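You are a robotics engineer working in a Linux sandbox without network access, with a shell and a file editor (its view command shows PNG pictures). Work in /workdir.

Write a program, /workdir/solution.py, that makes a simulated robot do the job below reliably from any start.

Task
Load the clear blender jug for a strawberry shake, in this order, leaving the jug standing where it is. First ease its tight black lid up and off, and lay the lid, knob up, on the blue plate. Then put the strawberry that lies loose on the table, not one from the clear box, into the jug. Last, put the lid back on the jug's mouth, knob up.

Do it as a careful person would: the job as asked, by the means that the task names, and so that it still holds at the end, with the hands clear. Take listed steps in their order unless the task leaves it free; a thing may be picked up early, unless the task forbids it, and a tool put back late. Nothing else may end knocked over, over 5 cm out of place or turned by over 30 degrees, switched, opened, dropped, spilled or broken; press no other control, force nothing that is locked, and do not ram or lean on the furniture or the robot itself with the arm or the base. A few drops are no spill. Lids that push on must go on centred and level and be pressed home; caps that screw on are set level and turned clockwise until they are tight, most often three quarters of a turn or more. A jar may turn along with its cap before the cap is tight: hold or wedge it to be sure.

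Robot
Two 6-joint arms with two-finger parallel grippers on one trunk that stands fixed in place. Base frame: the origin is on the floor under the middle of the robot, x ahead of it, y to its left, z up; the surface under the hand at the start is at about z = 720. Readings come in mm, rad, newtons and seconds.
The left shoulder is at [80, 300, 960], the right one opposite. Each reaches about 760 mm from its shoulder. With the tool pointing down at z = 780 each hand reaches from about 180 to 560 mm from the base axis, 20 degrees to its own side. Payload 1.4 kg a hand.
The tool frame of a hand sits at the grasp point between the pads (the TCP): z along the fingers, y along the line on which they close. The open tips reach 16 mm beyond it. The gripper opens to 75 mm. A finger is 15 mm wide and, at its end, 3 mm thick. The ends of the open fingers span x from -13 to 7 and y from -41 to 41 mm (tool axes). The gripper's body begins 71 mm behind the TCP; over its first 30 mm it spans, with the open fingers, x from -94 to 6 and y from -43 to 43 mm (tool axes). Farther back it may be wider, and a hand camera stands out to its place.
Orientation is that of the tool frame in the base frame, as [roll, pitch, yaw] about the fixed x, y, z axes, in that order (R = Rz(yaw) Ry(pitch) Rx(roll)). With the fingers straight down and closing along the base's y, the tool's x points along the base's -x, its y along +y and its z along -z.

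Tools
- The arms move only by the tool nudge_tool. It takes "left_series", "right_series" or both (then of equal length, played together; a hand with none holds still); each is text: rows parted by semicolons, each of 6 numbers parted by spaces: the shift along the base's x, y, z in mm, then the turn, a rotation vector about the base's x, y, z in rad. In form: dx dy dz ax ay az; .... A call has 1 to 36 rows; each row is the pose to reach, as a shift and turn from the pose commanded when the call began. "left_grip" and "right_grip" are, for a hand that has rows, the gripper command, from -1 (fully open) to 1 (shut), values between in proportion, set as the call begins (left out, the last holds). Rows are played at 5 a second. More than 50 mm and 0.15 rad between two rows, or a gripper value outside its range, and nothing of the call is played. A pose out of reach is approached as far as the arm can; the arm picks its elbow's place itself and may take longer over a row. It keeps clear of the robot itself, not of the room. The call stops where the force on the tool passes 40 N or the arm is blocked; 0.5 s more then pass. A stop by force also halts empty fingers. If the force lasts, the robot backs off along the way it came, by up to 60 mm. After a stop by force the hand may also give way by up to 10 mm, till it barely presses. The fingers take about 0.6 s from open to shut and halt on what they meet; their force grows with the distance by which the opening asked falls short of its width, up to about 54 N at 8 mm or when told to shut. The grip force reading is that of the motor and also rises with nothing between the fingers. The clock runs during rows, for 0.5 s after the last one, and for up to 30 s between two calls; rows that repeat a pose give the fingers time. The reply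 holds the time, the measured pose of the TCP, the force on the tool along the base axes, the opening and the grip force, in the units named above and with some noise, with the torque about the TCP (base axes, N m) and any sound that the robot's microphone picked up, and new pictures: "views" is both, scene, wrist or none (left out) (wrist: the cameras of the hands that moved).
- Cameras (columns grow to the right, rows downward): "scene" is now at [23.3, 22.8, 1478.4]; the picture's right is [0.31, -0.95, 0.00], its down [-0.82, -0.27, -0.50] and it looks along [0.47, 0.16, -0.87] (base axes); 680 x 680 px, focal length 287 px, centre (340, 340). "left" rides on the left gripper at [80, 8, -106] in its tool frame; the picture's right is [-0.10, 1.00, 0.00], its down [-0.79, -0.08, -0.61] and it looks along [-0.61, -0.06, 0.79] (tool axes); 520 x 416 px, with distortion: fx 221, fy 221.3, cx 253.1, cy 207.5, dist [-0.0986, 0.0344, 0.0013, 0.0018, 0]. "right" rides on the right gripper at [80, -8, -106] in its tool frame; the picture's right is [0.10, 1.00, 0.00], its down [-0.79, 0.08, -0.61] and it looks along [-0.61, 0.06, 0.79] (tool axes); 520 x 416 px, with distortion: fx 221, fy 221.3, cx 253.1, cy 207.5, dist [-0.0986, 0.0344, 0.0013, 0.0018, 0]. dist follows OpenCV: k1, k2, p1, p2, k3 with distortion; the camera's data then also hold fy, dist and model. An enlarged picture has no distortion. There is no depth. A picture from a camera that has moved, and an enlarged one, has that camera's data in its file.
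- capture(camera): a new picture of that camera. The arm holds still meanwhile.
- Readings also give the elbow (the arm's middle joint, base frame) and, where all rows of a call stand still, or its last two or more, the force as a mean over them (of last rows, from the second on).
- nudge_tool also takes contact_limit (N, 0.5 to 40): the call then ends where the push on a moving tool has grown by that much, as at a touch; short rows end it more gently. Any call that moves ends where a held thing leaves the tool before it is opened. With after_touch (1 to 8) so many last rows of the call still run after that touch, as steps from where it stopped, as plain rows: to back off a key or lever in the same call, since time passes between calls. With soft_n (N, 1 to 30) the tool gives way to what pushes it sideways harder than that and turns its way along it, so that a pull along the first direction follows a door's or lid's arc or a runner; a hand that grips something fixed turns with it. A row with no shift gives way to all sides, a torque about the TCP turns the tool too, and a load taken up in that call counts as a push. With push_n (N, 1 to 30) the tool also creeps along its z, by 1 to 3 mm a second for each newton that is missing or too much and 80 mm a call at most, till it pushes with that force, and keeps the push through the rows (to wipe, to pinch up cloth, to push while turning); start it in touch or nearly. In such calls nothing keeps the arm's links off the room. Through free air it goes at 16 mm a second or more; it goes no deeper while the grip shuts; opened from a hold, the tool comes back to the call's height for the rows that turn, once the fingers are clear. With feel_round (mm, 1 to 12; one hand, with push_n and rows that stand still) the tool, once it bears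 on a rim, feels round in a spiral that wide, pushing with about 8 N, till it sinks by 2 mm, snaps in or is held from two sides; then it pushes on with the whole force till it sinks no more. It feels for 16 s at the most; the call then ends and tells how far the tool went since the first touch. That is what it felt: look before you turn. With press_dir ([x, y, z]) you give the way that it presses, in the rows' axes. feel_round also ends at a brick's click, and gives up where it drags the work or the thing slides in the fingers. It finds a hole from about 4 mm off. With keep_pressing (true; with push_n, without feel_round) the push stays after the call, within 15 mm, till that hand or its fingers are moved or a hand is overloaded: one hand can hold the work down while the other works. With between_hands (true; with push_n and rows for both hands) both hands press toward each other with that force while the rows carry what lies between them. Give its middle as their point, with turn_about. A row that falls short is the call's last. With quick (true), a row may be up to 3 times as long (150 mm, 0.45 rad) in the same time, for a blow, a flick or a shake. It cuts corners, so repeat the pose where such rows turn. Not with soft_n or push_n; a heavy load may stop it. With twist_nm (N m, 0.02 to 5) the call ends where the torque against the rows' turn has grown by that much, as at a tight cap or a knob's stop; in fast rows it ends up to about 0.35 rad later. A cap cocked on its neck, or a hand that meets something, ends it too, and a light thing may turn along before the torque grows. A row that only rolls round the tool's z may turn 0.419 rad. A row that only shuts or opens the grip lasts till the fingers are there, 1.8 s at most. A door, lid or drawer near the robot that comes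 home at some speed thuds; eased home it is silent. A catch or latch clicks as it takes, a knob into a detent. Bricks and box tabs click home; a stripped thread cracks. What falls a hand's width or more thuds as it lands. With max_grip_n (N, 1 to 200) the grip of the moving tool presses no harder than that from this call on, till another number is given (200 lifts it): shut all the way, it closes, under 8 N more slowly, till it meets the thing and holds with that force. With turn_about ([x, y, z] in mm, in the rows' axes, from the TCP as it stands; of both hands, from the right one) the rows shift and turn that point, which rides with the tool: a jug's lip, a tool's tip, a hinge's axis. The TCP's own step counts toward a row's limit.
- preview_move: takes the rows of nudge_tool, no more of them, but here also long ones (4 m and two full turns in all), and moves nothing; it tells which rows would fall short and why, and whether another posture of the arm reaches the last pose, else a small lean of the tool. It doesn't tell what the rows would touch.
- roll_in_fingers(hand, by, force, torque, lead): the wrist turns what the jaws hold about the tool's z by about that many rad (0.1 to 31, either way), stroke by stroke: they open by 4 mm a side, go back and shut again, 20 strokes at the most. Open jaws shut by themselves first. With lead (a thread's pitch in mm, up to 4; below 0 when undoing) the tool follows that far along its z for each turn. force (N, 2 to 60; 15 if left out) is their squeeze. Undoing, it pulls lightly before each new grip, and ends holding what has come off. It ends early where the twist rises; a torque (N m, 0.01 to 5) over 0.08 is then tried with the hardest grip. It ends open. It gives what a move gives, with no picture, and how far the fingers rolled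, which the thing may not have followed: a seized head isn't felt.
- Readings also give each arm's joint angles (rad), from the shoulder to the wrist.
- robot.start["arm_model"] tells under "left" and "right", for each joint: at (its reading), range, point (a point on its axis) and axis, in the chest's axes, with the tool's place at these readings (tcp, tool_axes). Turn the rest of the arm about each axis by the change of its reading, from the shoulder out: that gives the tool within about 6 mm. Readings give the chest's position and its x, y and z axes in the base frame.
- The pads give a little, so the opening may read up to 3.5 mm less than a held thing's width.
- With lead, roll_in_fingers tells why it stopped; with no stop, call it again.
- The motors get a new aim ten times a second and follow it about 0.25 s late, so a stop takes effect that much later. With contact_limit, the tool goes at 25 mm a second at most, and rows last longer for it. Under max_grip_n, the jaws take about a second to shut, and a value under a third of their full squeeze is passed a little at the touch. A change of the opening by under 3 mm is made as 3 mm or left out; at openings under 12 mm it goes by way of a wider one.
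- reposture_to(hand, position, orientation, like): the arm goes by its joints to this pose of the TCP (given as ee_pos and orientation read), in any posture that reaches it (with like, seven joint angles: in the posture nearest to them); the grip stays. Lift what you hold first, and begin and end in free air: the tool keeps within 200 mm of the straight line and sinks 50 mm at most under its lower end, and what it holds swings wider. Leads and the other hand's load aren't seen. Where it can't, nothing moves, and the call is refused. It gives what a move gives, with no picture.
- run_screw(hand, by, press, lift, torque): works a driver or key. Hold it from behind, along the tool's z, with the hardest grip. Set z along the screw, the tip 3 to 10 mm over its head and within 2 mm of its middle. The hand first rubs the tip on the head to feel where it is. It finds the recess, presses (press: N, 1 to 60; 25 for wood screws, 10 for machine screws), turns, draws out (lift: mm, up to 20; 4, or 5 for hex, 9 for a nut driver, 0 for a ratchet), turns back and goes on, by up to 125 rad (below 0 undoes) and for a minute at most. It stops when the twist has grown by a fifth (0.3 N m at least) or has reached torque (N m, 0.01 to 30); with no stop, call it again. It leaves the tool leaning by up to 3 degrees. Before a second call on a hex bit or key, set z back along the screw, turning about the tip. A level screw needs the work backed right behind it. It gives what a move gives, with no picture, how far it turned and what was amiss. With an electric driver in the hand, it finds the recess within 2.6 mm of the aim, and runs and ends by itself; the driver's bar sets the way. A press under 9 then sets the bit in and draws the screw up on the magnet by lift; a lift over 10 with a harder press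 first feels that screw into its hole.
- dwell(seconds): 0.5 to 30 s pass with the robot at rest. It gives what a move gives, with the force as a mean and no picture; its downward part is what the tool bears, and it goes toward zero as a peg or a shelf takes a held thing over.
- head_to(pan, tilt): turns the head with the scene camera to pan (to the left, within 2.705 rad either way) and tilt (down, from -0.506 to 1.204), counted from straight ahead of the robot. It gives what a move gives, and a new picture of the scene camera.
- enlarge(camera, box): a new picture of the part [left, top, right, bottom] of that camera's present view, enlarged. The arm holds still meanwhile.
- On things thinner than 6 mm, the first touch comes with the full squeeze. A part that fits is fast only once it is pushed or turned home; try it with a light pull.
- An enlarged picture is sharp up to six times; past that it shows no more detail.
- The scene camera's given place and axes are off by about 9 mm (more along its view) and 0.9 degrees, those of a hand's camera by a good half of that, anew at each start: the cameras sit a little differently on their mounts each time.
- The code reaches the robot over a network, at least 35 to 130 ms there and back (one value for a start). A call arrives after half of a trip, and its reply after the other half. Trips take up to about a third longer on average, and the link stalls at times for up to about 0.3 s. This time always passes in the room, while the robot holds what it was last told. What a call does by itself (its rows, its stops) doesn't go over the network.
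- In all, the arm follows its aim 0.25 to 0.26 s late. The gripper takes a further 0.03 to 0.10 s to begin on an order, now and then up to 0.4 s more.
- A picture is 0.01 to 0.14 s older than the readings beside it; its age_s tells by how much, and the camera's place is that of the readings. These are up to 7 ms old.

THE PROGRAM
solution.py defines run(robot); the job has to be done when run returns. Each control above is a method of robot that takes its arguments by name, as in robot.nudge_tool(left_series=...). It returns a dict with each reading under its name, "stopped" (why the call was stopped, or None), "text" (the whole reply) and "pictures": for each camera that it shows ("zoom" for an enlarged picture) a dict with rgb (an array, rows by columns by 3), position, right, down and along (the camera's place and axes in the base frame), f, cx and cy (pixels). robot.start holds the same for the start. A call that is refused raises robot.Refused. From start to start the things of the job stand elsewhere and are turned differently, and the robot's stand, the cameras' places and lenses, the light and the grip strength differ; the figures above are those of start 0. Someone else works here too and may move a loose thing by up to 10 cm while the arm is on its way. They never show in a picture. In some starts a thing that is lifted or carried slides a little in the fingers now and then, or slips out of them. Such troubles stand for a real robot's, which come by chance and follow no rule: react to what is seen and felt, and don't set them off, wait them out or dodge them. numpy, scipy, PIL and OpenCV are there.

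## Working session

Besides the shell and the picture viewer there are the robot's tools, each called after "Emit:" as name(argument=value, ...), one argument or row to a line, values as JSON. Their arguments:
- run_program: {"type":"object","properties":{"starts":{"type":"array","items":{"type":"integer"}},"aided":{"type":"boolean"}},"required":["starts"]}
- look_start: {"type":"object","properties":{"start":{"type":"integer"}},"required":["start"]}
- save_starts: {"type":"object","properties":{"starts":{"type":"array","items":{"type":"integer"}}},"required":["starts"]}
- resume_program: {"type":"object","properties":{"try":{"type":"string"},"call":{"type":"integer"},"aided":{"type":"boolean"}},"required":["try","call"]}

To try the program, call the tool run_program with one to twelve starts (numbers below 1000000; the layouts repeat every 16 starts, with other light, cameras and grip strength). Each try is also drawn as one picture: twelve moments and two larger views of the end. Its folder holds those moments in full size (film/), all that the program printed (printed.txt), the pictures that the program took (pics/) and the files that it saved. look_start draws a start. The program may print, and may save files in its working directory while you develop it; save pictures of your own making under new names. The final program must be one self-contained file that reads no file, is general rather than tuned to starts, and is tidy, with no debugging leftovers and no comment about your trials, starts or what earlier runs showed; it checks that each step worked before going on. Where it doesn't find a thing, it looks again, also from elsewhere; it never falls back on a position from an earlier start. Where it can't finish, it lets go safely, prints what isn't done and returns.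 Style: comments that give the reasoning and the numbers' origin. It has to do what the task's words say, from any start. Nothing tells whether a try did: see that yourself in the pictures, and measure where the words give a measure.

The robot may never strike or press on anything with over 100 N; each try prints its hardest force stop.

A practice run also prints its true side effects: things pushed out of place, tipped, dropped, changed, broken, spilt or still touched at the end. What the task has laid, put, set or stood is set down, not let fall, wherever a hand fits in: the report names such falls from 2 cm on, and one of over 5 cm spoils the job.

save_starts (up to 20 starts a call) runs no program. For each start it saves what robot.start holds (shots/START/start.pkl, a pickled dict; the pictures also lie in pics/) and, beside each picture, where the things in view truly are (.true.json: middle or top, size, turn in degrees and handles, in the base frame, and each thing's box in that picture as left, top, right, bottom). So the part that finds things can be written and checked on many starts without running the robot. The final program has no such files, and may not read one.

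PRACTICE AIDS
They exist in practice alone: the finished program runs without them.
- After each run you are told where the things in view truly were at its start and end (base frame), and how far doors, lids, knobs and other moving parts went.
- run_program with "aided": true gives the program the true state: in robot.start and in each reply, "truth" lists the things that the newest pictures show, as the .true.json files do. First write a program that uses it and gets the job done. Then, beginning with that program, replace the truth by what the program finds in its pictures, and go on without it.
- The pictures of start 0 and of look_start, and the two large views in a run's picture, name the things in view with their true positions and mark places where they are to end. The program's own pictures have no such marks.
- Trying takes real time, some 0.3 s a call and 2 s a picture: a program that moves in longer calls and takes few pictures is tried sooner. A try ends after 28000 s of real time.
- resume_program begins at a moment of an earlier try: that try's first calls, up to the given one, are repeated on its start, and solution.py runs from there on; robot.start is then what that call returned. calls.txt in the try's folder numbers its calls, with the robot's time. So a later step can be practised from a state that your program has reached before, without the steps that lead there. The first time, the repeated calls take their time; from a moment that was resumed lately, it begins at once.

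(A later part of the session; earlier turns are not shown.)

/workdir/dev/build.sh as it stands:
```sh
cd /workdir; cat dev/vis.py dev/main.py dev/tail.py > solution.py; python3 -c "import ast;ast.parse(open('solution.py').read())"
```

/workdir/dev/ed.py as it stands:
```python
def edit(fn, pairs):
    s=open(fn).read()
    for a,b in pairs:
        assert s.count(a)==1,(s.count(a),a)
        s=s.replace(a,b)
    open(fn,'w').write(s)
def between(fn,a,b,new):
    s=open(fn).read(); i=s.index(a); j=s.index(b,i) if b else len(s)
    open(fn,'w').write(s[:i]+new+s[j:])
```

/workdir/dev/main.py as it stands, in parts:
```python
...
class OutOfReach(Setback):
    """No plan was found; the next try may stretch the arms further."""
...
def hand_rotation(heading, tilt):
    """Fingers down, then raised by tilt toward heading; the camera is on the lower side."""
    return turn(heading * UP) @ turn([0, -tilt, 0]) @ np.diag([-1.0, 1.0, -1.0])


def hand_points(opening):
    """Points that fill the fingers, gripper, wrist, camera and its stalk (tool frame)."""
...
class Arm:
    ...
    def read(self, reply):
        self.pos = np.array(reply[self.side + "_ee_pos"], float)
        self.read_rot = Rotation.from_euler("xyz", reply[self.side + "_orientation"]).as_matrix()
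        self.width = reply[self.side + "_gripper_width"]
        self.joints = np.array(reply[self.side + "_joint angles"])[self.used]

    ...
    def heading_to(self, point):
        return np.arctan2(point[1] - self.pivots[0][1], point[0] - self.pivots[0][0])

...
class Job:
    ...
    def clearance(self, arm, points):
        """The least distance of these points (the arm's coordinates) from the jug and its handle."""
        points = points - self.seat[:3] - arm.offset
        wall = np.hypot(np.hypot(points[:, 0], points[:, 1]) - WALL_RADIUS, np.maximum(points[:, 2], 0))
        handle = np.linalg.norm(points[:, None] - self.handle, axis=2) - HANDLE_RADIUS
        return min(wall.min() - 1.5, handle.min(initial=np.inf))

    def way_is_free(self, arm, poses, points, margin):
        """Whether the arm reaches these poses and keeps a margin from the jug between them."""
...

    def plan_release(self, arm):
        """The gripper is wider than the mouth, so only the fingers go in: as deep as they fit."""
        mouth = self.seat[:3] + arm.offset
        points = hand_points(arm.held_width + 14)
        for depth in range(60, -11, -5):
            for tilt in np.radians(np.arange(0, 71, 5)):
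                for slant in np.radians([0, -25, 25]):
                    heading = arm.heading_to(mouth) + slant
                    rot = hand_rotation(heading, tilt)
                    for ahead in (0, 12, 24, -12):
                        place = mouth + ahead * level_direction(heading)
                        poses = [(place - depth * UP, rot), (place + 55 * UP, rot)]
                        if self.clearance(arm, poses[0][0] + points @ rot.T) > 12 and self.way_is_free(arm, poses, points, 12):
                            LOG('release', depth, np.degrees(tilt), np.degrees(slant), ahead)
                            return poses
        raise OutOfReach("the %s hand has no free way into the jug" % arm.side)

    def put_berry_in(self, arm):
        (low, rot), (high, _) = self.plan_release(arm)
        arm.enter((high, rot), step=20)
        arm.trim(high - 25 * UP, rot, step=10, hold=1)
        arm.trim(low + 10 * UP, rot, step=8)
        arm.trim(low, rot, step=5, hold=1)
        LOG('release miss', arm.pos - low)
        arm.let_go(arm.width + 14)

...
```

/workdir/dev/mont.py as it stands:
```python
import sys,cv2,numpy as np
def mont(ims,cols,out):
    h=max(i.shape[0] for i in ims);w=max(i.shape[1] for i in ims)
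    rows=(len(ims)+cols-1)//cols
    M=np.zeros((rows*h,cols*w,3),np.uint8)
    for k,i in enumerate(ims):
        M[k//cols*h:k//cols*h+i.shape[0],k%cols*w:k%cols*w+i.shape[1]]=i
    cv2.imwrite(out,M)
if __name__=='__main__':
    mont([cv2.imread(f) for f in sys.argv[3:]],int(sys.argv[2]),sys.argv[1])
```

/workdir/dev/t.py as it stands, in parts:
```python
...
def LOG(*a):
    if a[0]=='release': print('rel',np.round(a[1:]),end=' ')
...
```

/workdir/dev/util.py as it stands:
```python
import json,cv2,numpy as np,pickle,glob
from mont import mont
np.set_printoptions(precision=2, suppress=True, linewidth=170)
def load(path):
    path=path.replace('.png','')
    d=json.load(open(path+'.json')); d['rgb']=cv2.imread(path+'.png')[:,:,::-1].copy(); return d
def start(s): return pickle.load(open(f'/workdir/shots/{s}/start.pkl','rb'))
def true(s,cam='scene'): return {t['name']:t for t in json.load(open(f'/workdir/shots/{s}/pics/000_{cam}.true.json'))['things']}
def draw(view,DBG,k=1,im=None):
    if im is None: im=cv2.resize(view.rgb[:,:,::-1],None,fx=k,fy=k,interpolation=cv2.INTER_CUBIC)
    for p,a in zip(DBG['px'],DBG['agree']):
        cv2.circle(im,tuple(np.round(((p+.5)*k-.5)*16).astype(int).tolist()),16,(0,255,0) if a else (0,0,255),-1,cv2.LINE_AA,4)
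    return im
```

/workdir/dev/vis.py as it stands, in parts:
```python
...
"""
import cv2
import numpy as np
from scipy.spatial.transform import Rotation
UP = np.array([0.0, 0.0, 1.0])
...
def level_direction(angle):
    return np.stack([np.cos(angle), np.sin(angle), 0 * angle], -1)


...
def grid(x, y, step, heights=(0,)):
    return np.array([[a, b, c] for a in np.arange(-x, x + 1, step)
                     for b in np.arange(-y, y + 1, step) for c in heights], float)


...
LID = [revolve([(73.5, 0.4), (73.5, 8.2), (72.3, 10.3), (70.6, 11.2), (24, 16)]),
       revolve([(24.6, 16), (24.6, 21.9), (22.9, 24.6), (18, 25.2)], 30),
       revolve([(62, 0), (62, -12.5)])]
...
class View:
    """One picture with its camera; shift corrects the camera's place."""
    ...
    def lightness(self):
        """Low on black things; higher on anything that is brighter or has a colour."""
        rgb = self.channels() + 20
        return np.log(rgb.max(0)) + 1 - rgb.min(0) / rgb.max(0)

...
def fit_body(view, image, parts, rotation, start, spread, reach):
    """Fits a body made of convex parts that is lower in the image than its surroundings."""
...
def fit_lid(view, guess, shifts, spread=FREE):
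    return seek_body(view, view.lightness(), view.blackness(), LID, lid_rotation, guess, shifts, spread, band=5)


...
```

```bash
cd /workdir/dev && python3 - <<'EOF'
from ed import *
between('main.py','    def plan_release(','    def put_berry_in(','''    def plan_release(self, arm):
        """The gripper is wider than the mouth, so only the fingers go in: as deep as they fit."""
        mouth = self.seat[:3] + arm.offset
        points = hand_points(arm.held_width + 14)
        options = []
        for tilt, slant, ahead in product(np.radians(np.arange(0, 71, 5)), np.radians([0, -25, 25]), (0, 12, -12)):
            heading = arm.heading_to(mouth) + slant
            rot, place = hand_rotation(heading, tilt), mouth + ahead * level_direction(heading)
            for depth in range(40, -16, -5):
                if self.clearance(arm, place - depth * UP + points @ rot.T) > 12:
                    options.append((depth, [(place - depth * UP, rot), (place + 55 * UP, rot)]))
                    break
        for _, poses in sorted(options, key=lambda option: -option[0]):
            if self.way_is_free(arm, poses, points, 12):
                LOG('release', _, np.degrees(np.arccos(-poses[0][1][2, 2])))
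                return poses
        raise OutOfReach("the %s hand has no free way into the jug" % arm.side)

''')
edit('vis.py',[('import cv2\n','from itertools import product\n\nimport cv2\n')])
EOF
python3 t.py | cut -d' ' -f1,12-; sh build.sh
```

```text
0 0.1s rel [20. 30.] 1.6s
1 1.0s rel [10. 45.] 1.6s
2 0.1s rel [-10.  65.] 2.1s
3 0.1s rel [20. 30.] 1.2s
4 0.1s rel [25. 30.] 1.0s
5 0.1s rel [ 5. 55.] 1.7s
6 0.1s rel [25. 15.] 1.0s
7 0.1s rel [15. 40.] 1.6s
8 0.1s rel [20. 30.] 1.4s
9 0.1s rel [25. 25.] 1.1s
10 0.1s rel [20. 35.] 1.4s
11 0.2s rel [15. 35.] 1.5s
12 0.1s rel [20. 30.] 1.3s
13 0.1s rel [ 5. 55.] 2.0s
14 0.1s rel [20. 35.] 1.4s
15 0.1s rel [15. 40.] 1.6s
```

Emit:
run_program(
  starts=[16,17,18,19,20,21,22,23,24,25,26,27],
  aided=true,
)

```text
start 16: the program ran to its end; ended at 164 s after 129 calls; force stops 0; side effects: none; picture: runs/016_start16/film.png
truly, at the start (base frame, mm): blender lid middle [430.0, 31.0, 932.0], turned -164.0 degrees; side plate middle [382.0, 375.0, 730.0], turned -49.0 degrees; strawberry middle [461.0, -255.0, 742.0], turned -140.0 degrees; blender jug middle [406.0, 24.0, 823.0], turned -164.0 degrees; dough ball middle [705.0, 232.0, 753.0]; pastry board middle [700.0, 230.0, 728.0], turned -88.0 degrees; cooling rack middle [770.0, -160.0, 729.0], turned 0.0 degrees
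truly, at the end (base frame, mm): blender lid middle [432.0, 28.0, 932.0], turned -164.0 degrees; side plate middle [382.0, 375.0, 730.0], turned -49.0 degrees; strawberry middle [438.0, 57.0, 771.0], turned -122.0 degrees; blender jug middle [407.0, 23.0, 823.0], turned -164.0 degrees
Done: the strawberry is in the jug and the lid is back on.

start 17: the program ran to its end; ended at 229 s after 188 calls; force stops 0; side effects: none; picture: runs/016_start17/film.png
truly, at the start (base frame, mm): blender lid middle [518.0, 47.0, 932.0], turned 112.0 degrees; side plate middle [487.0, 416.0, 730.0], turned 113.0 degrees; strawberry middle [615.0, -133.0, 742.0], turned 8.0 degrees; blender jug middle [509.0, 70.0, 823.0], turned 112.0 degrees; dough ball middle [805.0, 282.0, 753.0]; pastry board middle [800.0, 280.0, 728.0], turned -88.0 degrees
truly, at the end (base frame, mm): blender lid middle [488.0, 414.0, 746.0], turned 152.0 degrees; side plate middle [487.0, 416.0, 730.0], turned 112.0 degrees; strawberry middle [615.0, -133.0, 742.0], turned 8.0 degrees; blender jug middle [509.0, 70.0, 823.0], turned 112.0 degrees
Setback: the strawberry has moved
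Setback: the strawberry has moved
Setback: the strawberry has moved
Setback: the strawberry has moved
Setback: the strawberry has moved
Setback: the strawberry has moved
Setback: the strawberry has moved
Not done: putting the strawberry into the jug; putting the lid back on

start 18: the program ran to its end; ended at 232 s after 183 calls; force stops 0; side effects: none; picture: runs/016_start18/film.png
truly, at the start (base frame, mm): blender lid middle [630.0, 50.0, 932.0], turned -90.0 degrees; side plate middle [529.0, 426.0, 730.0], turned 124.0 degrees; strawberry middle [520.0, -188.0, 742.0], turned 99.0 degrees; blender jug middle [630.0, 25.0, 823.0], turned -90.0 degrees; dough ball middle [805.0, 282.0, 753.0]; pastry board middle [800.0, 280.0, 728.0], turned -88.0 degrees
truly, at the end (base frame, mm): blender lid middle [635.0, 48.0, 932.0], turned -89.0 degrees; side plate middle [529.0, 426.0, 730.0], turned 124.0 degrees; strawberry middle [649.0, 66.0, 772.0], turned 17.0 degrees; blender jug middle [632.0, 25.0, 823.0], turned -90.0 degrees
Setback: it slipped out of the left hand
Setback: the left arm was stopped: stopped in row 3 (left hand): the arm was blocked; the commanded pose is now the measured one
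Done: the strawberry is in the jug and the lid is back on.

start 19: the program ran to its end; ended at 149 s after 130 calls; force stops 0; side effects: none; picture: runs/016_start19/film.png
truly, at the start (base frame, mm): blender lid middle [489.0, -50.0, 932.0], turned -171.0 degrees; side plate middle [401.0, 171.0, 730.0], turned -92.0 degrees; strawberry middle [544.0, -235.0, 742.0], turned 26.0 degrees; blender jug middle [464.0, -54.0, 823.0], turned -171.0 degrees; dough ball middle [755.0, 182.0, 753.0]; pastry board middle [750.0, 180.0, 728.0], turned -88.0 degrees; glass measuring jug middle [665.0, 643.0, 779.0], turned -33.0 degrees
truly, at the end (base frame, mm): blender lid middle [492.0, -54.0, 932.0], turned -172.0 degrees; side plate middle [401.0, 171.0, 730.0], turned -91.0 degrees; strawberry middle [462.0, -46.0, 764.0], turned 75.0 degrees; blender jug middle [465.0, -54.0, 823.0], turned -172.0 degrees
Done: the strawberry is in the jug and the lid is back on.

start 20: the program ran to its end; ended at 155 s after 132 calls; force stops 0; side effects: none; picture: runs/016_start20/film.png
truly, at the start (base frame, mm): blender lid middle [479.0, -52.0, 932.0], turned 179.0 degrees; side plate middle [438.0, 142.0, 730.0], turned 86.0 degrees; strawberry middle [544.0, -308.0, 742.0], turned 131.0 degrees; blender jug middle [454.0, -51.0, 823.0], turned 179.0 degrees; dough ball middle [755.0, 232.0, 753.0]; pastry board middle [750.0, 230.0, 728.0], turned -88.0 degrees
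truly, at the end (base frame, mm): blender lid middle [479.0, -56.0, 932.0], turned 179.0 degrees; side plate middle [438.0, 142.0, 730.0], turned 86.0 degrees; strawberry middle [505.0, -41.0, 770.0], turned -73.0 degrees; blender jug middle [455.0, -52.0, 823.0], turned 179.0 degrees
Done: the strawberry is in the jug and the lid is back on.

start 21: the program ran to its end; ended at 163 s after 139 calls; force stops 0; side effects: none; picture: runs/016_start21/film.png
truly, at the start (base frame, mm): blender lid middle [580.0, 0.0, 932.0], turned -90.0 degrees; side plate middle [435.0, 322.0, 730.0], turned 54.0 degrees; strawberry middle [422.0, -108.0, 742.0], turned 147.0 degrees; blender jug middle [580.0, -25.0, 823.0], turned -90.0 degrees; dough ball middle [755.0, 232.0, 753.0]; pastry board middle [750.0, 230.0, 728.0], turned -88.0 degrees
truly, at the end (base frame, mm): blender lid middle [582.0, -3.0, 932.0], turned -89.0 degrees; side plate middle [435.0, 322.0, 730.0], turned 54.0 degrees; strawberry middle [594.0, 25.0, 765.0], turned 164.0 degrees; blender jug middle [580.0, -25.0, 823.0], turned -90.0 degrees
Done: the strawberry is in the jug and the lid is back on.

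start 22: the program ran to its end; ended at 161 s after 130 calls; force stops 0; side effects: none; picture: runs/016_start22/film.png
truly, at the start (base frame, mm): blender lid middle [414.0, -43.0, 932.0], turned -27.0 degrees; side plate middle [442.0, 332.0, 730.0], turned 70.0 degrees; strawberry middle [414.0, -259.0, 742.0], turned 38.0 degrees; blender jug middle [436.0, -55.0, 823.0], turned -28.0 degrees; dough ball middle [705.0, 232.0, 753.0]; pastry board middle [700.0, 230.0, 728.0], turned -88.0 degrees; cooling rack middle [770.0, -160.0, 729.0], turned 0.0 degrees
truly, at the end (base frame, mm): blender lid middle [415.0, -46.0, 932.0], turned -28.0 degrees; side plate middle [442.0, 332.0, 730.0], turned 70.0 degrees; strawberry middle [386.0, -44.0, 763.0], turned 88.0 degrees; blender jug middle [436.0, -55.0, 823.0], turned -28.0 degrees
Done: the strawberry is in the jug and the lid is back on.

start 23: the program ran to its end; ended at 158 s after 134 calls; force stops 0; side effects: strawberry broken; picture: runs/016_start23/film.png
truly, at the start (base frame, mm): blender lid middle [476.0, 27.0, 932.0], turned -2.0 degrees; side plate middle [463.0, 307.0, 730.0], turned -32.0 degrees; strawberry middle [380.0, -167.0, 742.0], turned -34.0 degrees; blender jug middle [501.0, 26.0, 823.0], turned -2.0 degrees; dough ball middle [755.0, 232.0, 753.0]; pastry board middle [750.0, 230.0, 728.0], turned -88.0 degrees
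truly, at the end (base frame, mm): blender lid middle [479.0, 25.0, 932.0], turned -1.0 degrees; side plate middle [463.0, 307.0, 730.0], turned -32.0 degrees; strawberry middle [451.0, 38.0, 761.0], turned 65.0 degrees; blender jug middle [501.0, 26.0, 823.0], turned -2.0 degrees
Done: the strawberry is in the jug and the lid is back on.

start 24: the program ran to its end; ended at 166 s after 130 calls; force stops 0; side effects: none; picture: runs/016_start24/film.png
truly, at the start (base frame, mm): blender lid middle [446.0, 7.0, 932.0], turned -176.0 degrees; side plate middle [443.0, 351.0, 730.0], turned -175.0 degrees; strawberry middle [507.0, -269.0, 742.0], turned 27.0 degrees; blender jug middle [421.0, 5.0, 823.0], turned -176.0 degrees; dough ball middle [755.0, 232.0, 753.0]; pastry board middle [750.0, 230.0, 728.0], turned -88.0 degrees
truly, at the end (base frame, mm): blender lid middle [449.0, 5.0, 932.0], turned -174.0 degrees; side plate middle [443.0, 351.0, 730.0], turned -175.0 degrees; strawberry middle [449.0, -15.0, 769.0], turned -30.0 degrees; blender jug middle [421.0, 5.0, 823.0], turned -176.0 degrees
Done: the strawberry is in the jug and the lid is back on.

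start 25: the program ran to its end; ended at 161 s after 132 calls; force stops 0; side effects: none; picture: runs/016_start25/film.png
truly, at the start (base frame, mm): blender lid middle [487.0, -119.0, 932.0], turned -174.0 degrees; side plate middle [491.0, 169.0, 730.0], turned -157.0 degrees; strawberry middle [462.0, -290.0, 742.0], turned -171.0 degrees; blender jug middle [462.0, -122.0, 823.0], turned -174.0 degrees; dough ball middle [755.0, 182.0, 753.0]; pastry board middle [750.0, 180.0, 728.0], turned -88.0 degrees; glass measuring jug middle [665.0, 643.0, 779.0], turned -33.0 degrees
truly, at the end (base frame, mm): blender lid middle [488.0, -121.0, 932.0], turned -172.0 degrees; side plate middle [491.0, 169.0, 730.0], turned -157.0 degrees; strawberry middle [480.0, -91.0, 769.0], turned -147.0 degrees; blender jug middle [463.0, -122.0, 823.0], turned -174.0 degrees
Done: the strawberry is in the jug and the lid is back on.

start 26: the program ran to its end; ended at 298 s after 255 calls; force stops 0; side effects: strawberry broken; picture: runs/016_start26/film.png
truly, at the start (base frame, mm): blender lid middle [517.0, -90.0, 932.0], turned 172.0 degrees; side plate middle [476.0, 287.0, 730.0], turned -155.0 degrees; strawberry middle [474.0, -351.0, 742.0], turned 37.0 degrees; blender jug middle [492.0, -86.0, 823.0], turned 172.0 degrees; dough ball middle [755.0, 182.0, 753.0]; pastry board middle [750.0, 180.0, 728.0], turned -88.0 degrees
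truly, at the end (base frame, mm): blender lid middle [473.0, 285.0, 746.0], turned -150.0 degrees; side plate middle [476.0, 287.0, 730.0], turned -155.0 degrees; strawberry middle [549.0, -83.0, 762.0], turned -97.0 degrees; blender jug middle [492.0, -86.0, 823.0], turned 172.0 degrees
Setback: the right fingers found no proper hold
Setback: the strawberry has moved
Setback: the right fingers found no proper hold
Setback: the right fingers found no proper hold
Setback: the right fingers found no proper hold
Setback: it slipped out of the right hand
Setback: the lid isn't under the left hand
Setback: the lid isn't under the left hand
Setback: the lid isn't under the left hand
Setback: the lid isn't under the left hand
Setback: the lid isn't under the left hand
Setback: the lid isn't under the left hand
Setback: the lid isn't under the left hand
Not done: putting the lid back on

start 27: the program ran to its end; ended at 159 s after 135 calls; force stops 0; side effects: none; picture: runs/016_start27/film.png
truly, at the start (base frame, mm): blender lid middle [522.0, -53.0, 932.0], turned -167.0 degrees; side plate middle [482.0, 311.0, 730.0], turned -180.0 degrees; strawberry middle [559.0, -233.0, 742.0], turned -154.0 degrees; blender jug middle [498.0, -59.0, 823.0], turned -167.0 degrees; dough ball middle [805.0, 232.0, 753.0]; pastry board middle [800.0, 230.0, 728.0], turned -88.0 degrees
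truly, at the end (base frame, mm): blender lid middle [520.0, -54.0, 932.0], turned -167.0 degrees; side plate middle [482.0, 311.0, 730.0], turned -180.0 degrees; strawberry middle [539.0, -30.0, 768.0], turned 162.0 degrees; blender jug middle [498.0, -59.0, 823.0], turned -167.0 degrees
Done: the strawberry is in the jug and the lid is back on.
```

```bash
cd /workdir && cat > dev/sh.sh <<'EOF'
# usage: sh.sh run from to  -> compact log
awk -v a="$2" -v b="$3" 'BEGIN{on=0} $0~a{on=1} on{print} on&&b!=""&&$0~b{exit}' runs/$1/log.txt | sed 's/  */ /g; s/\[ /[/g; s/ \]/]/g' | sed -E "s/\| plate [^|]*//; s/\| jug [^|]*//" | cut -c1-170
EOF
grep -h "^camera\|^gauge" runs/016_start17/log.txt; sh dev/sh.sh 016_start17 "^find berry" SETBACK; grep -h "see berry" runs/016_start17/log.txt; echo; sh dev/sh.sh 016_start23 "^find berry" "^in jug"
```

```text
camera left [-2.3  2.   1.9] 1.00
camera right [-2.5 -2.  -5.5] 0.97
gauge right [ -3.9  -8.8 -12.8] [ 1.3 -4.7 -1. ] 36.00
gauge left [-5.5 -0.3 -3.1] [-0.5 -1.1  0.4] 36.00
find berry [631.1 -133.9 742.] [634.3 -132.8 743.6] [6.7 5.8] 0.80
plan right [0.6 -0. -0.8] 1.56 [0.8 0. -0.6]
right t 72.00 pos [621.1 -142.5 978.8] by [363.3 260.7 -32.5] f [-4.1 -1.6 -0.8] w 69.80 
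right t 74.20 pos [629.8 -139.9 813.5] by [5.4 0.4 -168.4] f [-3.8 -1.2 -0.5] w 69.80 
 #65 capture right | lid [488, 414, 746] t0 y152 | strawberry [615, -133, 742] t0 y8 
see berry [628.9 -136.5 730.6] [3.8 9.5] 0.78
right t 76.00 pos [628.3 -137.6 780.6] by [-4.7 3. -38.3] f [0.6 -0.3 1.5] w 69.80 
 #67 capture right | lid [488, 414, 746] t0 y152 | strawberry [615, -133, 742] t0 y8 
see berry [629.4 -134.2 729.8] [-8.1 15.9] 0.69
miss [4.9 -3.4 51.2]
right t 77.80 pos [623.3 -134.1 747.1] by [-4.9 3.4 -31.2] f [-3.5 -2.7 2.2] w 69.80 
 #69 capture right | lid [488, 414, 746] t0 y152 | strawberry [615, -133, 742] t0 y8 
see berry [635.1 -134.7 729.] [-21.3 18.6] 0.58
miss [-3.7 -0.8 18.5]
right t 79.10 pos [623.2 -133.9 727.6] by [3.7 0.8 -18.5] f [-5.6 -2.2 2.1] w 69.80 
 #71 capture right | lid [488, 414, 746] t0 y152 | strawberry [615, -133, 742] t0 y8 
see berry [628.5 -134.4 730.] [-13.8 15.1] 0.31
SETBACK the strawberry has moved
see berry [ 628.9 -136.5  730.6] [3.8 9.5] 0.78
see berry [ 629.4 -134.2  729.8] [-8.1 15.9] 0.69
see berry [ 635.1 -134.7  729. ] [-21.3  18.6] 0.58
see berry [ 628.5 -134.4  730. ] [-13.8  15.1] 0.31
see berry [ 628.8 -134.4  730.8] [3.8 8.7] 0.82
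see berry [ 628.4 -134.1  730.3] [-6.  13.7] 0.72
see berry [ 625.2 -135.1  729. ] [-13.5  19.6] 0.58
see berry [ 625.2 -135.6  729.4] [-14.   19.2] 0.33
see berry [ 628.3 -133.9  730.7] [3.3 8.9] 0.82
see berry [ 631.1 -134.7  728.8] [-11.3  13.7] 0.69
see berry [ 632.3 -134.7  729.5] [-18.1  19.9] 0.58
see berry [ 627.2 -134.5  730.7] [-10.3  17.7] 0.31
see berry [ 628.8 -134.7  730.2] [3.7 9.2] 0.85
see berry [ 631.6 -134.6  728.9] [-11.5  13.2] 0.70
see berry [ 636.8 -134.2  728.8] [-21.   17.5] 0.58
see berry [ 640.9 -134.2  729.4] [-25.4  14.1] 0.35
see berry [ 628.5 -134.7  730.3] [3.6 9.3] 0.80
see berry [ 632.2 -134.4  728.5] [-12.   12.8] 0.61
see berry [ 638.7 -134.6  728.1] [-24.5  17.4] 0.63
see berry [ 643.  -134.5  729.1] [-27.3  14.3] 0.32
see berry [ 628.1 -134.   730.4] [3.4 9.4] 0.85
see berry [ 631.9 -134.9  726.7] [-13.   13.6] 0.61
see berry [ 628.9 -134.8  729.9] [-15.3  21. ] 0.58
see berry [ 633.1 -135.9  728.4] [-23.4  19.9] 0.30
see berry [ 629.6 -134.2  729.7] [3.6 8.6] 0.85
see berry [ 630.8 -134.2  729. ] [-10.   13.6] 0.64
see berry [ 631.5 -135.1  729.1] [-17.8  20.5] 0.58
see berry [ 635.8 -135.2  729.6] [-21.2  15.7] 0.31

find berry [384.1 -166.8 742.] [388.1 -169.5 743.3] [-37.4 2.3] 0.78
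plan right [0. 0. -1.] -0.00 [0. 0. -1.]
right t 72.30 pos [377.7 -159.2 1003.2] by [119.3 243.6 -18.6] f [-4.8 -2.5 -2.3] w 70.00 
right t 74.60 pos [381.4 -156. 840.9] by [1.9 1.8 -165.3] f [-3.3 -2.4 0.3] w 70.00 
 #68 capture right | lid [463, 308, 746] t0 y32 | strawberry [380, -167, 742] t0 y-34 
see berry [386.3 -156.5 748.2] [-36.4 3.4] 0.95
right t 76.60 pos [386.2 -154.2 796.1] by [2.3 1.5 -45.7] f [-0.2 -1.2 2.] w 70.00 
 #70 capture right | lid [463, 308, 746] t0 y32 | strawberry [380, -167, 742] t0 y-34 
see berry [385.5 -159. 747.2] [-35.8 5.8] 1.00
miss [3.3 2.8 46.9]
right t 78.20 pos [383. -155.5 770.9] by [-3.3 -2.8 -26.9] f [0.4 0.6 2.3] w 70.00 
 #72 capture right | lid [463, 308, 746] t0 y32 | strawberry [380, -167, 742] t0 y-34 
see berry [385.9 -161.5 744.1] [-34.9 8.2] 1.00
miss [-0.1 3.9 24.8]
right t 79.80 pos [381.4 -158.3 744.7] by [0.1 -3.9 -24.8] f [-0.2 1.7 1.4] w 70.00 
 #74 capture right | lid [463, 308, 746] t0 y32 | strawberry [380, -167, 742] t0 y-34 
see berry [385.4 -164.4 743.3] [-35.9 13.4] 0.93
miss [-1.4 4.1 -0.6]
right t 81.00 pos [381.1 -163.4 743.6] by [1.4 -4.1 0.6] f [-2.7 0.1 1.7] w 70.00 
 #76 capture right | lid [463, 308, 746] t0 y32 | strawberry [380, -167, 742] t0 y-34 
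see berry [385.2 -164.7 743.7] [-35.6 13.8] 0.93
miss [-1.4 -0.8 -2.1]
right t 85.00 pos [380.1 -164.2 743.5] by [0. 0. 0.] f [-2.9 -0.1 1.6] w 39.40 
right t 86.50 pos [376.9 -165.4 764.6] by [0. 0. 30.] f [1. 1.3 -4.1] w 39.40 
release 20 30.00
right t 89.00 pos [379.7 -163.5 824.5] by [4.2 2. 59.] f [0.3 -0.1 -3.7] w 39.40 
right t 91.40 pos [385.3 -158.5 1007.9] by [-0.1 6.1 178.1] f [-4.4 -2.4 -2.9] w 39.40 
right t 94.60 pos [469.8 40.4 994.1] by [84.6 199.5 -15.3] f [-9.1 -7.3 -5.8] w 39.20 
right t 96.10 pos [469.6 42. 957.2] by [0.1 0.6 -26.5] f [5.5 4.1 0.7] w 39.20 
right t 97.50 pos [468.8 41.4 927.3] by [0.3 -1. -29.6] f [4.3 3. -0.1] w 39.20 
right t 98.80 pos [469.2 41. 917.6] by [1.1 -0.4 -9.7] f [3.5 3.9 -0.2] w 39.20 
release miss [-0.7 0. -0.]
 #85 heard: thud
right t 100.60 pos [469.1 41.1 917.6] by [0. 0. 0.] f [1.5 1.6 -0.6] w 53.20 
right t 102.00 pos [472.7 41. 1006.2] by [0.8 -0.1 75.] f [-8.1 -6.2 -5.] w 53.20 
right t 103.00 pos [470.7 40. 992.7] by [-2.8 -0. -13.6] f [-10.5 -8. -4.7] w 53.20 
right t 106.20 pos [262.3 -400.8 1013.] by [-210.7 -440. 22.3] f [2.7 -0.1 0.3] w 75.00 
 #89 enlarge scene | lid [463, 308, 746] t0 y32 | strawberry [451, 38, 761] t91 y65 
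in jug 0.59 [-30.7 11.3 -148.]
```

```bash
cd /workdir && grep -h "^camera\|^gauge" runs/016_start26/log.txt; sh dev/sh.sh 016_start26 "^find berry" SETBACK; grep -n "SETB\|^miss\|^plan\|hover\|flat lid\|heard" runs/016_start26/log.txt | cut -c1-120 | tail -62
```

```text
camera left [-9.4 -3.9 12. ] 0.95
camera right [ 3.4  3.2 -5.6] 0.92
gauge right [-11.3  -6.    1.9] [-2.9  1.2  2.1] 36.00
gauge left [-13.1 -14.6   1.8] [ 1.6  0.7 -1.4] 42.00
find berry [491.6 -340.9 742.] [496.6 -337.1 741.3] [39.6 1.6] 0.66
plan right [0. 0. -1.] -0.00 [0.3 -0. -1.]
right t 73.30 pos [477.1 -344.6 993.2] by [217.8 57.6 -20.3] f [-5.8 -0.2 -2.4] w 70.10 
right t 75.50 pos [482.6 -342.6 826.] by [6. -0.5 -168.] f [-6. -0.2 1.8] w 70.10 
 #70 capture right | lid [473, 285, 746] t0 y-150 | strawberry [474, -351, 742] t0 y37 
see berry [480. -348.2 746.] [33. 2.4] 0.83
right t 77.20 pos [482. -350.3 794.4] by [-6. -8.2 -33.] f [-0.8 0.7 0.] w 70.10 
 #72 capture right | lid [473, 285, 746] t0 y-150 | strawberry [474, -351, 742] t0 y37 
see berry [481.5 -347.6 745.2] [32.6 3.3] 0.88
miss [4. -0. 47.2]
right t 78.80 pos [476.9 -350.7 768.9] by [-4. 0. -27.2] f [-1.7 0.8 2.2] w 70.10 
 #74 capture right | lid [473, 285, 746] t0 y-150 | strawberry [474, -351, 742] t0 y37 
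see berry [481.6 -347.6 745.4] [31.8 9.5] 1.00
miss [-1.1 -0.4 21.5]
right t 80.30 pos [477.8 -350.3 745.8] by [1.1 0.4 -21.5] f [-0.9 0.3 1.] w 70.10 
 #76 capture right | lid [473, 285, 746] t0 y-150 | strawberry [474, -351, 742] t0 y37 
see berry [481.3 -346.3 745.] [33. 14.8] 0.88
miss [-0.1 -1.4 -1.2]
right t 83.90 pos [477.8 -350.7 745.6] by [0. 0. 0.] f [-4. 1.3 1.4] w 37.40 
right t 85.50 pos [477.8 -350.3 745.6] by [0. 0. 0.] f [-2.2 -0.1 2.3] w 70.10 
SETBACK the right fingers found no proper hold
9:flat lid [537.1 -80.4 925. ] [535.2 -82.8 925. ] [-0. -0.] 0.45
18:hover [522.5 -91.1 928.3] [-2.7 -2.6] 1.00
24:hover [519.6 -93.6 926.9] [ 1.2 -1.9] 1.00
30:flat lid [530.2 -78.2 925. ] [529.7 -80.9 925. ] [-0. -0.] 0.89
34:flat lid [530.2 -78.2 925. ] [529.7 -80.9 925. ] [-0. -0.] 0.88
40:hover [517.9 -94.8 928.4] [ 0.1 -0.2] 0.92
95:flat lid [487.  294.1 739. ] [487.2 293.9 739. ] [ 0. -0.] 0.56
107:plan right [ 0.  0. -1.] -0.00 [ 0.3 -0.  -1. ]
115:miss [ 4.  -0.  47.2]
119:miss [-1.1 -0.4 21.5]
123:miss [-0.1 -1.4 -1.2]
126:SETBACK the right fingers found no proper hold
140:plan right [ 0.  0. -1.] -0.00 [ 0.3 -0.  -1. ]
148:miss [10.1  0.9 41.4]
152:miss [ 0.8 -1.8 15.5]
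156:SETBACK the strawberry has moved
170:plan right [ 0.  0. -1.] 0.00 [ 0.3 -0.  -1. ]
178:miss [-0.4 -4.1 46.6]
182:miss [-5.6 -7.  18.5]
186:miss [ 0.2 -1.5 -1.2]
189:SETBACK the right fingers found no proper hold
203:plan right [ 0.  0. -1.] -0.00 [ 0.3 -0.  -1. ]
211:miss [ 5.   1.6 48.7]
215:miss [-2.5 -2.  25. ]
219:miss [-9.8 -4.1  1.8]
223:miss [-7.7 -3.6  1.2]
227:miss [-9.  -4.   1.5]
231:miss [-8.3 -3.6  1. ]
234:SETBACK the right fingers found no proper hold
248:plan right [ 0.  0. -1.] -0.00 [ 0.3 -0.  -1. ]
256:miss [ 7.3  0.5 45.9]
260:miss [ 4.9 -2.4 17.3]
264:miss [ 0.  -2.7  0.9]
267:SETBACK the right fingers found no proper hold
281:plan right [ 0.  0. -1.] -0.00 [ 0.3 -0.  -1. ]
289:miss [ 7.7  1.4 42.1]
293:miss [-1.7  0.8 20.7]
297:miss [-0.8 -1.4 -2.3]
303:     #185 heard: thud
305:SETBACK it slipped out of the right hand
316:flat lid [486.9 293.9 739. ] [487.3 293.9 739. ] [ 0. -0.] 0.56
322:hover [474.8 285.8 737.2] [ 0.9 -0.7] 0.57
323:SETBACK the lid isn't under the left hand
329:flat lid [486.8 293.9 739. ] [487.2 293.8 739. ] [ 0. -0.] 0.56
335:hover [474.1 285.1 737. ] [ 0.9 -0.5] 0.58
336:SETBACK the lid isn't under the left hand
342:flat lid [486.7 294.  739. ] [487.2 293.9 739. ] [ 0. -0.] 0.57
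348:hover [474.3 286.2 737.5] [ 0.9 -0.3] 0.55
349:SETBACK the lid isn't under the left hand
355:flat lid [486.9 294.1 739. ] [487.2 293.9 739. ] [ 0. -0.] 0.56
361:hover [474.6 284.5 737.4] [ 1.  -0.7] 0.59
362:SETBACK the lid isn't under the left hand
368:flat lid [487. 294. 739.] [487.2 293.9 739. ] [ 0. -0.] 0.57
374:hover [474.9 284.7 737.3] [ 0.9 -0.5] 0.56
375:SETBACK the lid isn't under the left hand
381:flat lid [487.  294.1 739. ] [487.2 293.9 739. ] [ 0. -0.] 0.57
387:hover [474.6 286.7 737.4] [ 0.9 -0.3] 0.55
388:SETBACK the lid isn't under the left hand
394:flat lid [487.2 294.2 739. ] [487.2 293.9 739. ] [ 0. -0.] 0.57
400:hover [475.  284.1 737.4] [ 1.3 -0.5] 0.57
401:SETBACK the lid isn't under the left hand
```

```bash
cd /workdir/dev && cat > grips.py <<'EOF'
from util import *
import sys
for d in sorted(sum((glob.glob('../runs/'+p) for p in sys.argv[1:]),[])):
    try: L=pickle.load(open(d+'/log.pkl','rb'))
    except: continue
    for i,(n,k,r) in enumerate(L):
        if n=='nudge_tool' and k.get('max_grip_n',200)<50:
            s='right' if 'right_series' in k else 'left'
            nx=[(x[2][s+'_gripper_width'],x[2][s+'_gripper_force']) for x in L[i:i+7] if x[0]=='nudge_tool']
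            j=i-1
            while 't' not in L[j][2]: j-=1
            print(d[8:],k['max_grip_n'],'dt %.1f'%(r['t']-L[j][2]['t']),nx[:5])
EOF
python3 grips.py '00*' '01[0126]*'; cat ../runs/016_start23/printed.txt | tail -5; ls ../runs/016_start23; grep -n "broken" -r ../runs/016_start23/*.txt ../runs/016_start26/*.txt | head
```

```text
008_start14 5 dt 4.7 [(37.0, 6.9), (37.0, 6.5), (37.0, 6.9), (37.0, 7.1), (37.0, 7.4)]
012_start3 5.0 dt 3.5 [(43.0, 3.9), (43.0, 3.5), (43.0, 4.2), (43.0, 3.9), (43.0, 3.9)]
012_start5 5.0 dt 3.6 [(41.5, 3.9), (41.9, 6.0), (41.9, 6.3), (41.9, 6.4), (41.9, 6.2)]
012_start6 5.0 dt 3.4 [(40.8, 8.1), (40.8, 7.7), (40.7, 6.9), (40.6, 7.1), (40.6, 6.1)]
016_start16 5.0 dt 3.4 [(40.9, 8.9), (40.9, 8.8), (40.9, 8.5), (40.9, 8.9), (40.9, 8.5)]
016_start18 5.0 dt 3.2 [(40.6, 7.8), (40.6, 7.8), (40.6, 7.7), (40.6, 8.0), (40.6, 7.1)]
016_start19 5.0 dt 3.3 [(42.9, 4.1), (42.9, 3.4), (42.9, 3.7), (42.9, 3.9), (42.9, 3.3)]
016_start20 5.0 dt 2.9 [(48.9, 3.7), (48.9, 3.2), (48.9, 3.2), (48.9, 3.7), (47.4, 6.2)]
016_start21 5.0 dt 3.5 [(41.3, 4.3), (41.3, 4.3), (41.3, 4.6), (41.3, 4.4), (41.3, 4.3)]
016_start22 5.0 dt 3.3 [(43.0, 4.0), (42.9, 4.9), (42.9, 4.6), (42.9, 4.4), (42.9, 4.2)]
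016_start23 5.0 dt 4.0 [(39.4, 5.9), (39.4, 5.9), (39.4, 6.2), (39.4, 6.0), (39.2, 5.3)]
016_start24 5.0 dt 3.4 [(41.0, 9.0), (41.0, 9.1), (41.0, 9.2), (41.0, 8.4), (41.0, 9.3)]
016_start25 5.0 dt 3.9 [(41.4, 5.8), (41.4, 5.5), (41.4, 6.0), (41.4, 6.2), (41.4, 6.3)]
016_start26 5.0 dt 3.6 [(37.4, 18.8), (70.1, 0.0), (70.1, 0.0), (70.1, 0.1), (70.1, 0.1)]
016_start26 5.0 dt 3.7 [(36.5, 3.6), (68.4, 0.0), (68.4, 0.0), (68.6, 0.0), (68.6, 0.0)]
016_start26 5.0 dt 3.5 [(37.2, 8.2), (67.9, 0.1), (67.9, 0.1), (68.2, 0.0), (68.2, 0.1)]
016_start26 5.0 dt 3.6 [(38.9, 4.6), (68.9, 0.0), (68.9, 0.1), (68.9, 0.1), (68.9, 0.1)]
016_start26 5.0 dt 2.7 [(47.8, 8.4), (47.8, 8.9), (47.8, 8.9), (47.8, 8.8), (19.2, 0.1)]
016_start27 5.0 dt 3.2 [(40.8, 7.4), (40.8, 7.2), (40.8, 7.0), (40.8, 7.3), (40.8, 7.6)]
Done: the strawberry is in the jug and the lid is back on.
calls.txt
film
film.png
log.pkl
log.txt
pics
printed.txt
solution.py
```

```bash
cd /workdir; sh dev/sh.sh 016_start26 "^find berry" "slipped" | grep -v "^left\|^foot\|^handle\|in jug 0\|scene" | tail -32; sh dev/sh.sh 016_start18 "^find lid" "heard" | grep -B12 -A12 SETB
```

```text
right t 181.60 pos [457.5 -361.4 745.7] by [0. 0. 0.] f [-1.7 -0.4 0.9] w 68.90 
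SETBACK the right fingers found no proper hold
right t 183.90 pos [451. -361. 816.9] by [1. 0. 82.] f [1.9 1.2 -2.9] w 68.90 
right t 184.70 pos [458.9 -361.6 827.5] by [7.5 -0.4 10.8] f [-1.4 -0.5 -2.4] w 68.90 
right t 187.10 pos [472.5 -355. 991.7] by [9.3 8.4 164.4] f [-0.6 -0.5 -3.6] w 68.90 
right t 188.90 pos [264.7 -401.8 1023.8] by [-212.5 -45. 23.3] f [3.3 -0.1 3.2] w 74.90 
find berry [476.5 -350.4 742.] [474.8 -345.4 742.6] [146.9 -8.2] 0.53
plan right [0. 0. -1.] -0.00 [0.3 -0. -1.]
right t 192.30 pos [456.4 -347.8 991.2] by [196.3 52. -31.9] f [-6. 0.4 -2.2] w 68.90 
right t 194.50 pos [458.2 -348.2 828.2] by [4.6 -2. -164.7] f [-5.3 0.5 -0.7] w 68.90 
 #174 capture right | lid [473, 285, 746] t0 y-150 | strawberry [464, -361, 735] t36 y32 
see berry [465.8 -359.9 728.5] [158.9 -13.8] 0.60
right t 196.60 pos [471.7 -357.2 778.6] by [7.2 -10.9 -52.7] f [1.5 0. 1.7] w 68.90 
 #176 capture right | lid [473, 285, 746] t0 y-150 | strawberry [464, -361, 735] t36 y32 
see berry [465. -359.6 734.5] [156. -15.2] 0.63
miss [7.7 1.4 42.1]
right t 198.10 pos [465. -358.6 757.1] by [-7.7 -1.4 -22.1] f [-0.3 0.4 2.2] w 68.90 
 #178 capture right | lid [473, 285, 746] t0 y-150 | strawberry [464, -361, 735] t36 y32 
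see berry [466.7 -360.2 734.4] [161.1 -10.4] 0.61
miss [-1.7 0.8 20.7]
right t 199.60 pos [464. -359.2 735.8] by [1.7 -0.8 -20.7] f [0.3 -0.1 0.4] w 68.90 
 #180 capture right | lid [473, 285, 746] t0 y-150 | strawberry [464, -361, 735] t36 y32 
see berry [466.7 -359. 736.1] [150.7 -7.6] 0.58
miss [-0.8 -1.4 -2.3]
right t 202.30 pos [463.7 -359.5 734.8] by [0. 0. 0.] f [-2.7 1. 1.8] w 47.80 
right t 203.80 pos [460.1 -358.4 753.4] by [0. 0. 30.] f [0.1 -1. -3.1] w 47.80 
release 20 25.00
right t 206.30 pos [462.4 -359.4 812.5] by [3.9 -0.8 62.4] f [-2.2 0.4 -3.2] w 47.80 
right t 208.80 pos [464.4 -355.4 993.1] by [-1.4 9.6 179.4] f [5.9 -1.2 1.] w 47.80 
 #185 heard: thud
right t 213.70 pos [517.5 -84.7 994.3] by [54. 268.5 -11.2] f [8.6 3.3 3.9] w 19.20 stopped in row 14 (right hand): the held thing left the tool; the commanded pose is no
SETBACK it slipped out of the right hand
```

```bash
cd /workdir; sh dev/sh.sh 016_start18 "^find lid" "" | grep -B16 -A3 SETB | head -70; cd dev; cat > t3.py <<'EOF'
from util import *
exec(open('vis.py').read())
DBG={}
def LOG_OUTLINE(p,a): DBG['px']=p; DBG['agree']=a
fs=sorted(glob.glob('../runs/016_start26/pics/*_left.png'))
v=View(load(fs[-1])); 
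l,m=fit_lid(v,np.array([474,285,737,0,0.]),grid(40, 40, 4, range(-25, 26, 5))); print(l,m)
fit_body(v,v.lightness(),LID,lid_rotation,l,(.1,.1,.1,.001,.001),1)
a=draw(v,DBG,2)[:560,160:860]
li=cv2.resize(np.clip((v.lightness()-3)*80,0,255).astype(np.uint8),None,fx=2,fy=2)
mont([a,cv2.cvtColor(li,8)[:560,160:860]],2,'m.png')
EOF
python3 t3.py
```

```text
hover [527.3 428.8 745.7] [0.3 -0.1] 0.72
left t 116.40 pos [514. 425.2 797.8] by [17.6 4.8 -37.9] f [-4. -1.4 1.8] w 74.90 
 #101 capture left | lid [527, 426, 746] t0 y-50 | strawberry [651, 61, 773] t30 y23 
near [527.3 428.3 746.] [0.3 0.9] 0.69 miss [-5.7 -0.6 19.5]
left t 117.90 pos [520.6 425.9 789.] by [5.7 0.5 -9.5] f [-2.6 -0.3 -0.7] w 74.90 
 #103 capture left | lid [527, 426, 746] t0 y-50 | strawberry [651, 61, 773] t30 y23 
near [526.9 428.3 746.3] [0.2 1.] 0.68 miss [1.3 0.1 10.5]
left t 119.20 pos [519. 426.2 777.5] by [-1.4 0. -10.4] f [-3.1 0. 3.1] w 74.90 
 #105 capture left | lid [527, 426, 746] t0 y-50 | strawberry [651, 61, 773] t30 y23 
near [525.7 428. 744.6] [0.2 3.4] 0.52 miss [0.2 0.6 0.6]
left t 121.00 pos [520.4 425.9 777.6] by [0. 0. 0.] f [-2. 0.3 2.4] w 50.90 
 #107 capture left | lid [528, 425, 746] t0 y-50 | strawberry [651, 61, 773] t30 y23 
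held [526. 420.2 744.] [-5.4 4.1] 0.57 slid [0.2 -7.8 -0.6] [-5.6 0.7]
left t 135.60 pos [517.8 422.2 783.7] by [-2.4 -3.1 9.9] f [2.2 0.3 0.5] w 50.90 
left t 136.80 pos [515.3 422.2 786.2] by [0.2 0.6 10.] f [3.4 1. -4.2] w 50.90 
left t 137.90 pos [519.4 424.2 800.8] by [2.7 0.6 9.9] f [0.7 1. -1.2] w 14.20 stopped in row 3 (left hand): the held thing left the tool; the commanded pose is now the m
SETBACK it slipped out of the left hand
left t 140.70 pos [518.6 424.7 1006.3] by [-0.4 2. 214.2] f [0.1 1. -3.4] w 0.00 
left t 142.60 pos [262.6 404.6 1023.5] by [-258.6 -24.7 8.7] f [4.2 0.4 3.] w 74.90 
right t 143.50 pos [260.2 -400.3 1019.9] by [2.1 -0.7 -6.1] f [-2.5 0.3 -0.1] w 74.70 
--
lower [1.7 -1. 0.8] [-0.6 -0.7] 1.50
left t 191.00 pos [621.3 49.9 967.1] by [-5.6 2.6 -15.1] f [3. -0.8 2.8] w 50.90 
lower [1.3 -0.6 0.1] [-0.8 -0.5] 3.00
left t 192.10 pos [620.4 49.5 965.4] by [-5.6 2.6 -15.1] f [2.7 -0.1 4.6] w 50.90 
lower [0.2 -1. -1.6] [-0.7 -0.1] 4.50
left t 193.10 pos [620.6 49.9 965.] by [-0.1 0.6 -2.9] f [-6.1 2.4 3.9] w 50.90 
lower [0.3 -0.5 -2.1] [-0.6 0.] 0.00
left t 194.20 pos [620.6 49. 964.1] by [-5.6 2.6 -14.9] f [-8.7 4.2 4.4] w 50.90 
lower [0.2 -1.4 -3.] [-0.5 0.2] 1.50
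left t 195.40 pos [621.3 48.1 963.3] by [-5.7 2.6 -14.9] f [-4.2 1.4 9.] w 50.90 
lower [0.7 -2.1 -3.8] [-0.3 0.4] 3.00
left t 196.60 pos [623. 48.1 962.9] by [-5.6 2.6 -14.8] f [-4.4 2.1 10.] w 50.90 
lower [2.1 -2. -4.3] [-0.1 0.9] 4.50
left t 197.70 pos [623.3 47.8 962.2] by [-5.6 2.6 -14.8] f [-6.9 3.9 10.6] w 50.90 
lower [2.4 -2.3 -5.] [0.1 1.] 6.00
left t 199.40 pos [626.1 46.7 968.] by [-5.6 2.6 -14.7] f [-1.1 -0.2 2.3] w 50.90 stopped in row 3 (left hand): the arm was blocked; the commanded pose is now the measure
SETBACK the left arm was stopped: stopped in row 3 (left hand): the arm was blocked; the commanded pose is now the measured one
left t 200.50 pos [615.2 52.6 992.8] by [-7.2 3.3 53.2] f [-3.5 1.7 -4.4] w 50.90 
left t 201.50 pos [619.7 49.6 1021.9] by [3.7 -2.6 28.4] f [-5.3 2.3 -5.1] w 50.90 
right t 202.30 pos [260. -400.5 1015.7] by [-0.2 0.3 -4.9] f [-0.3 0.5 1.2] w 74.70 
[491.19 283.26 738.68   0.05  -0.02] 0.5670103092783505
```

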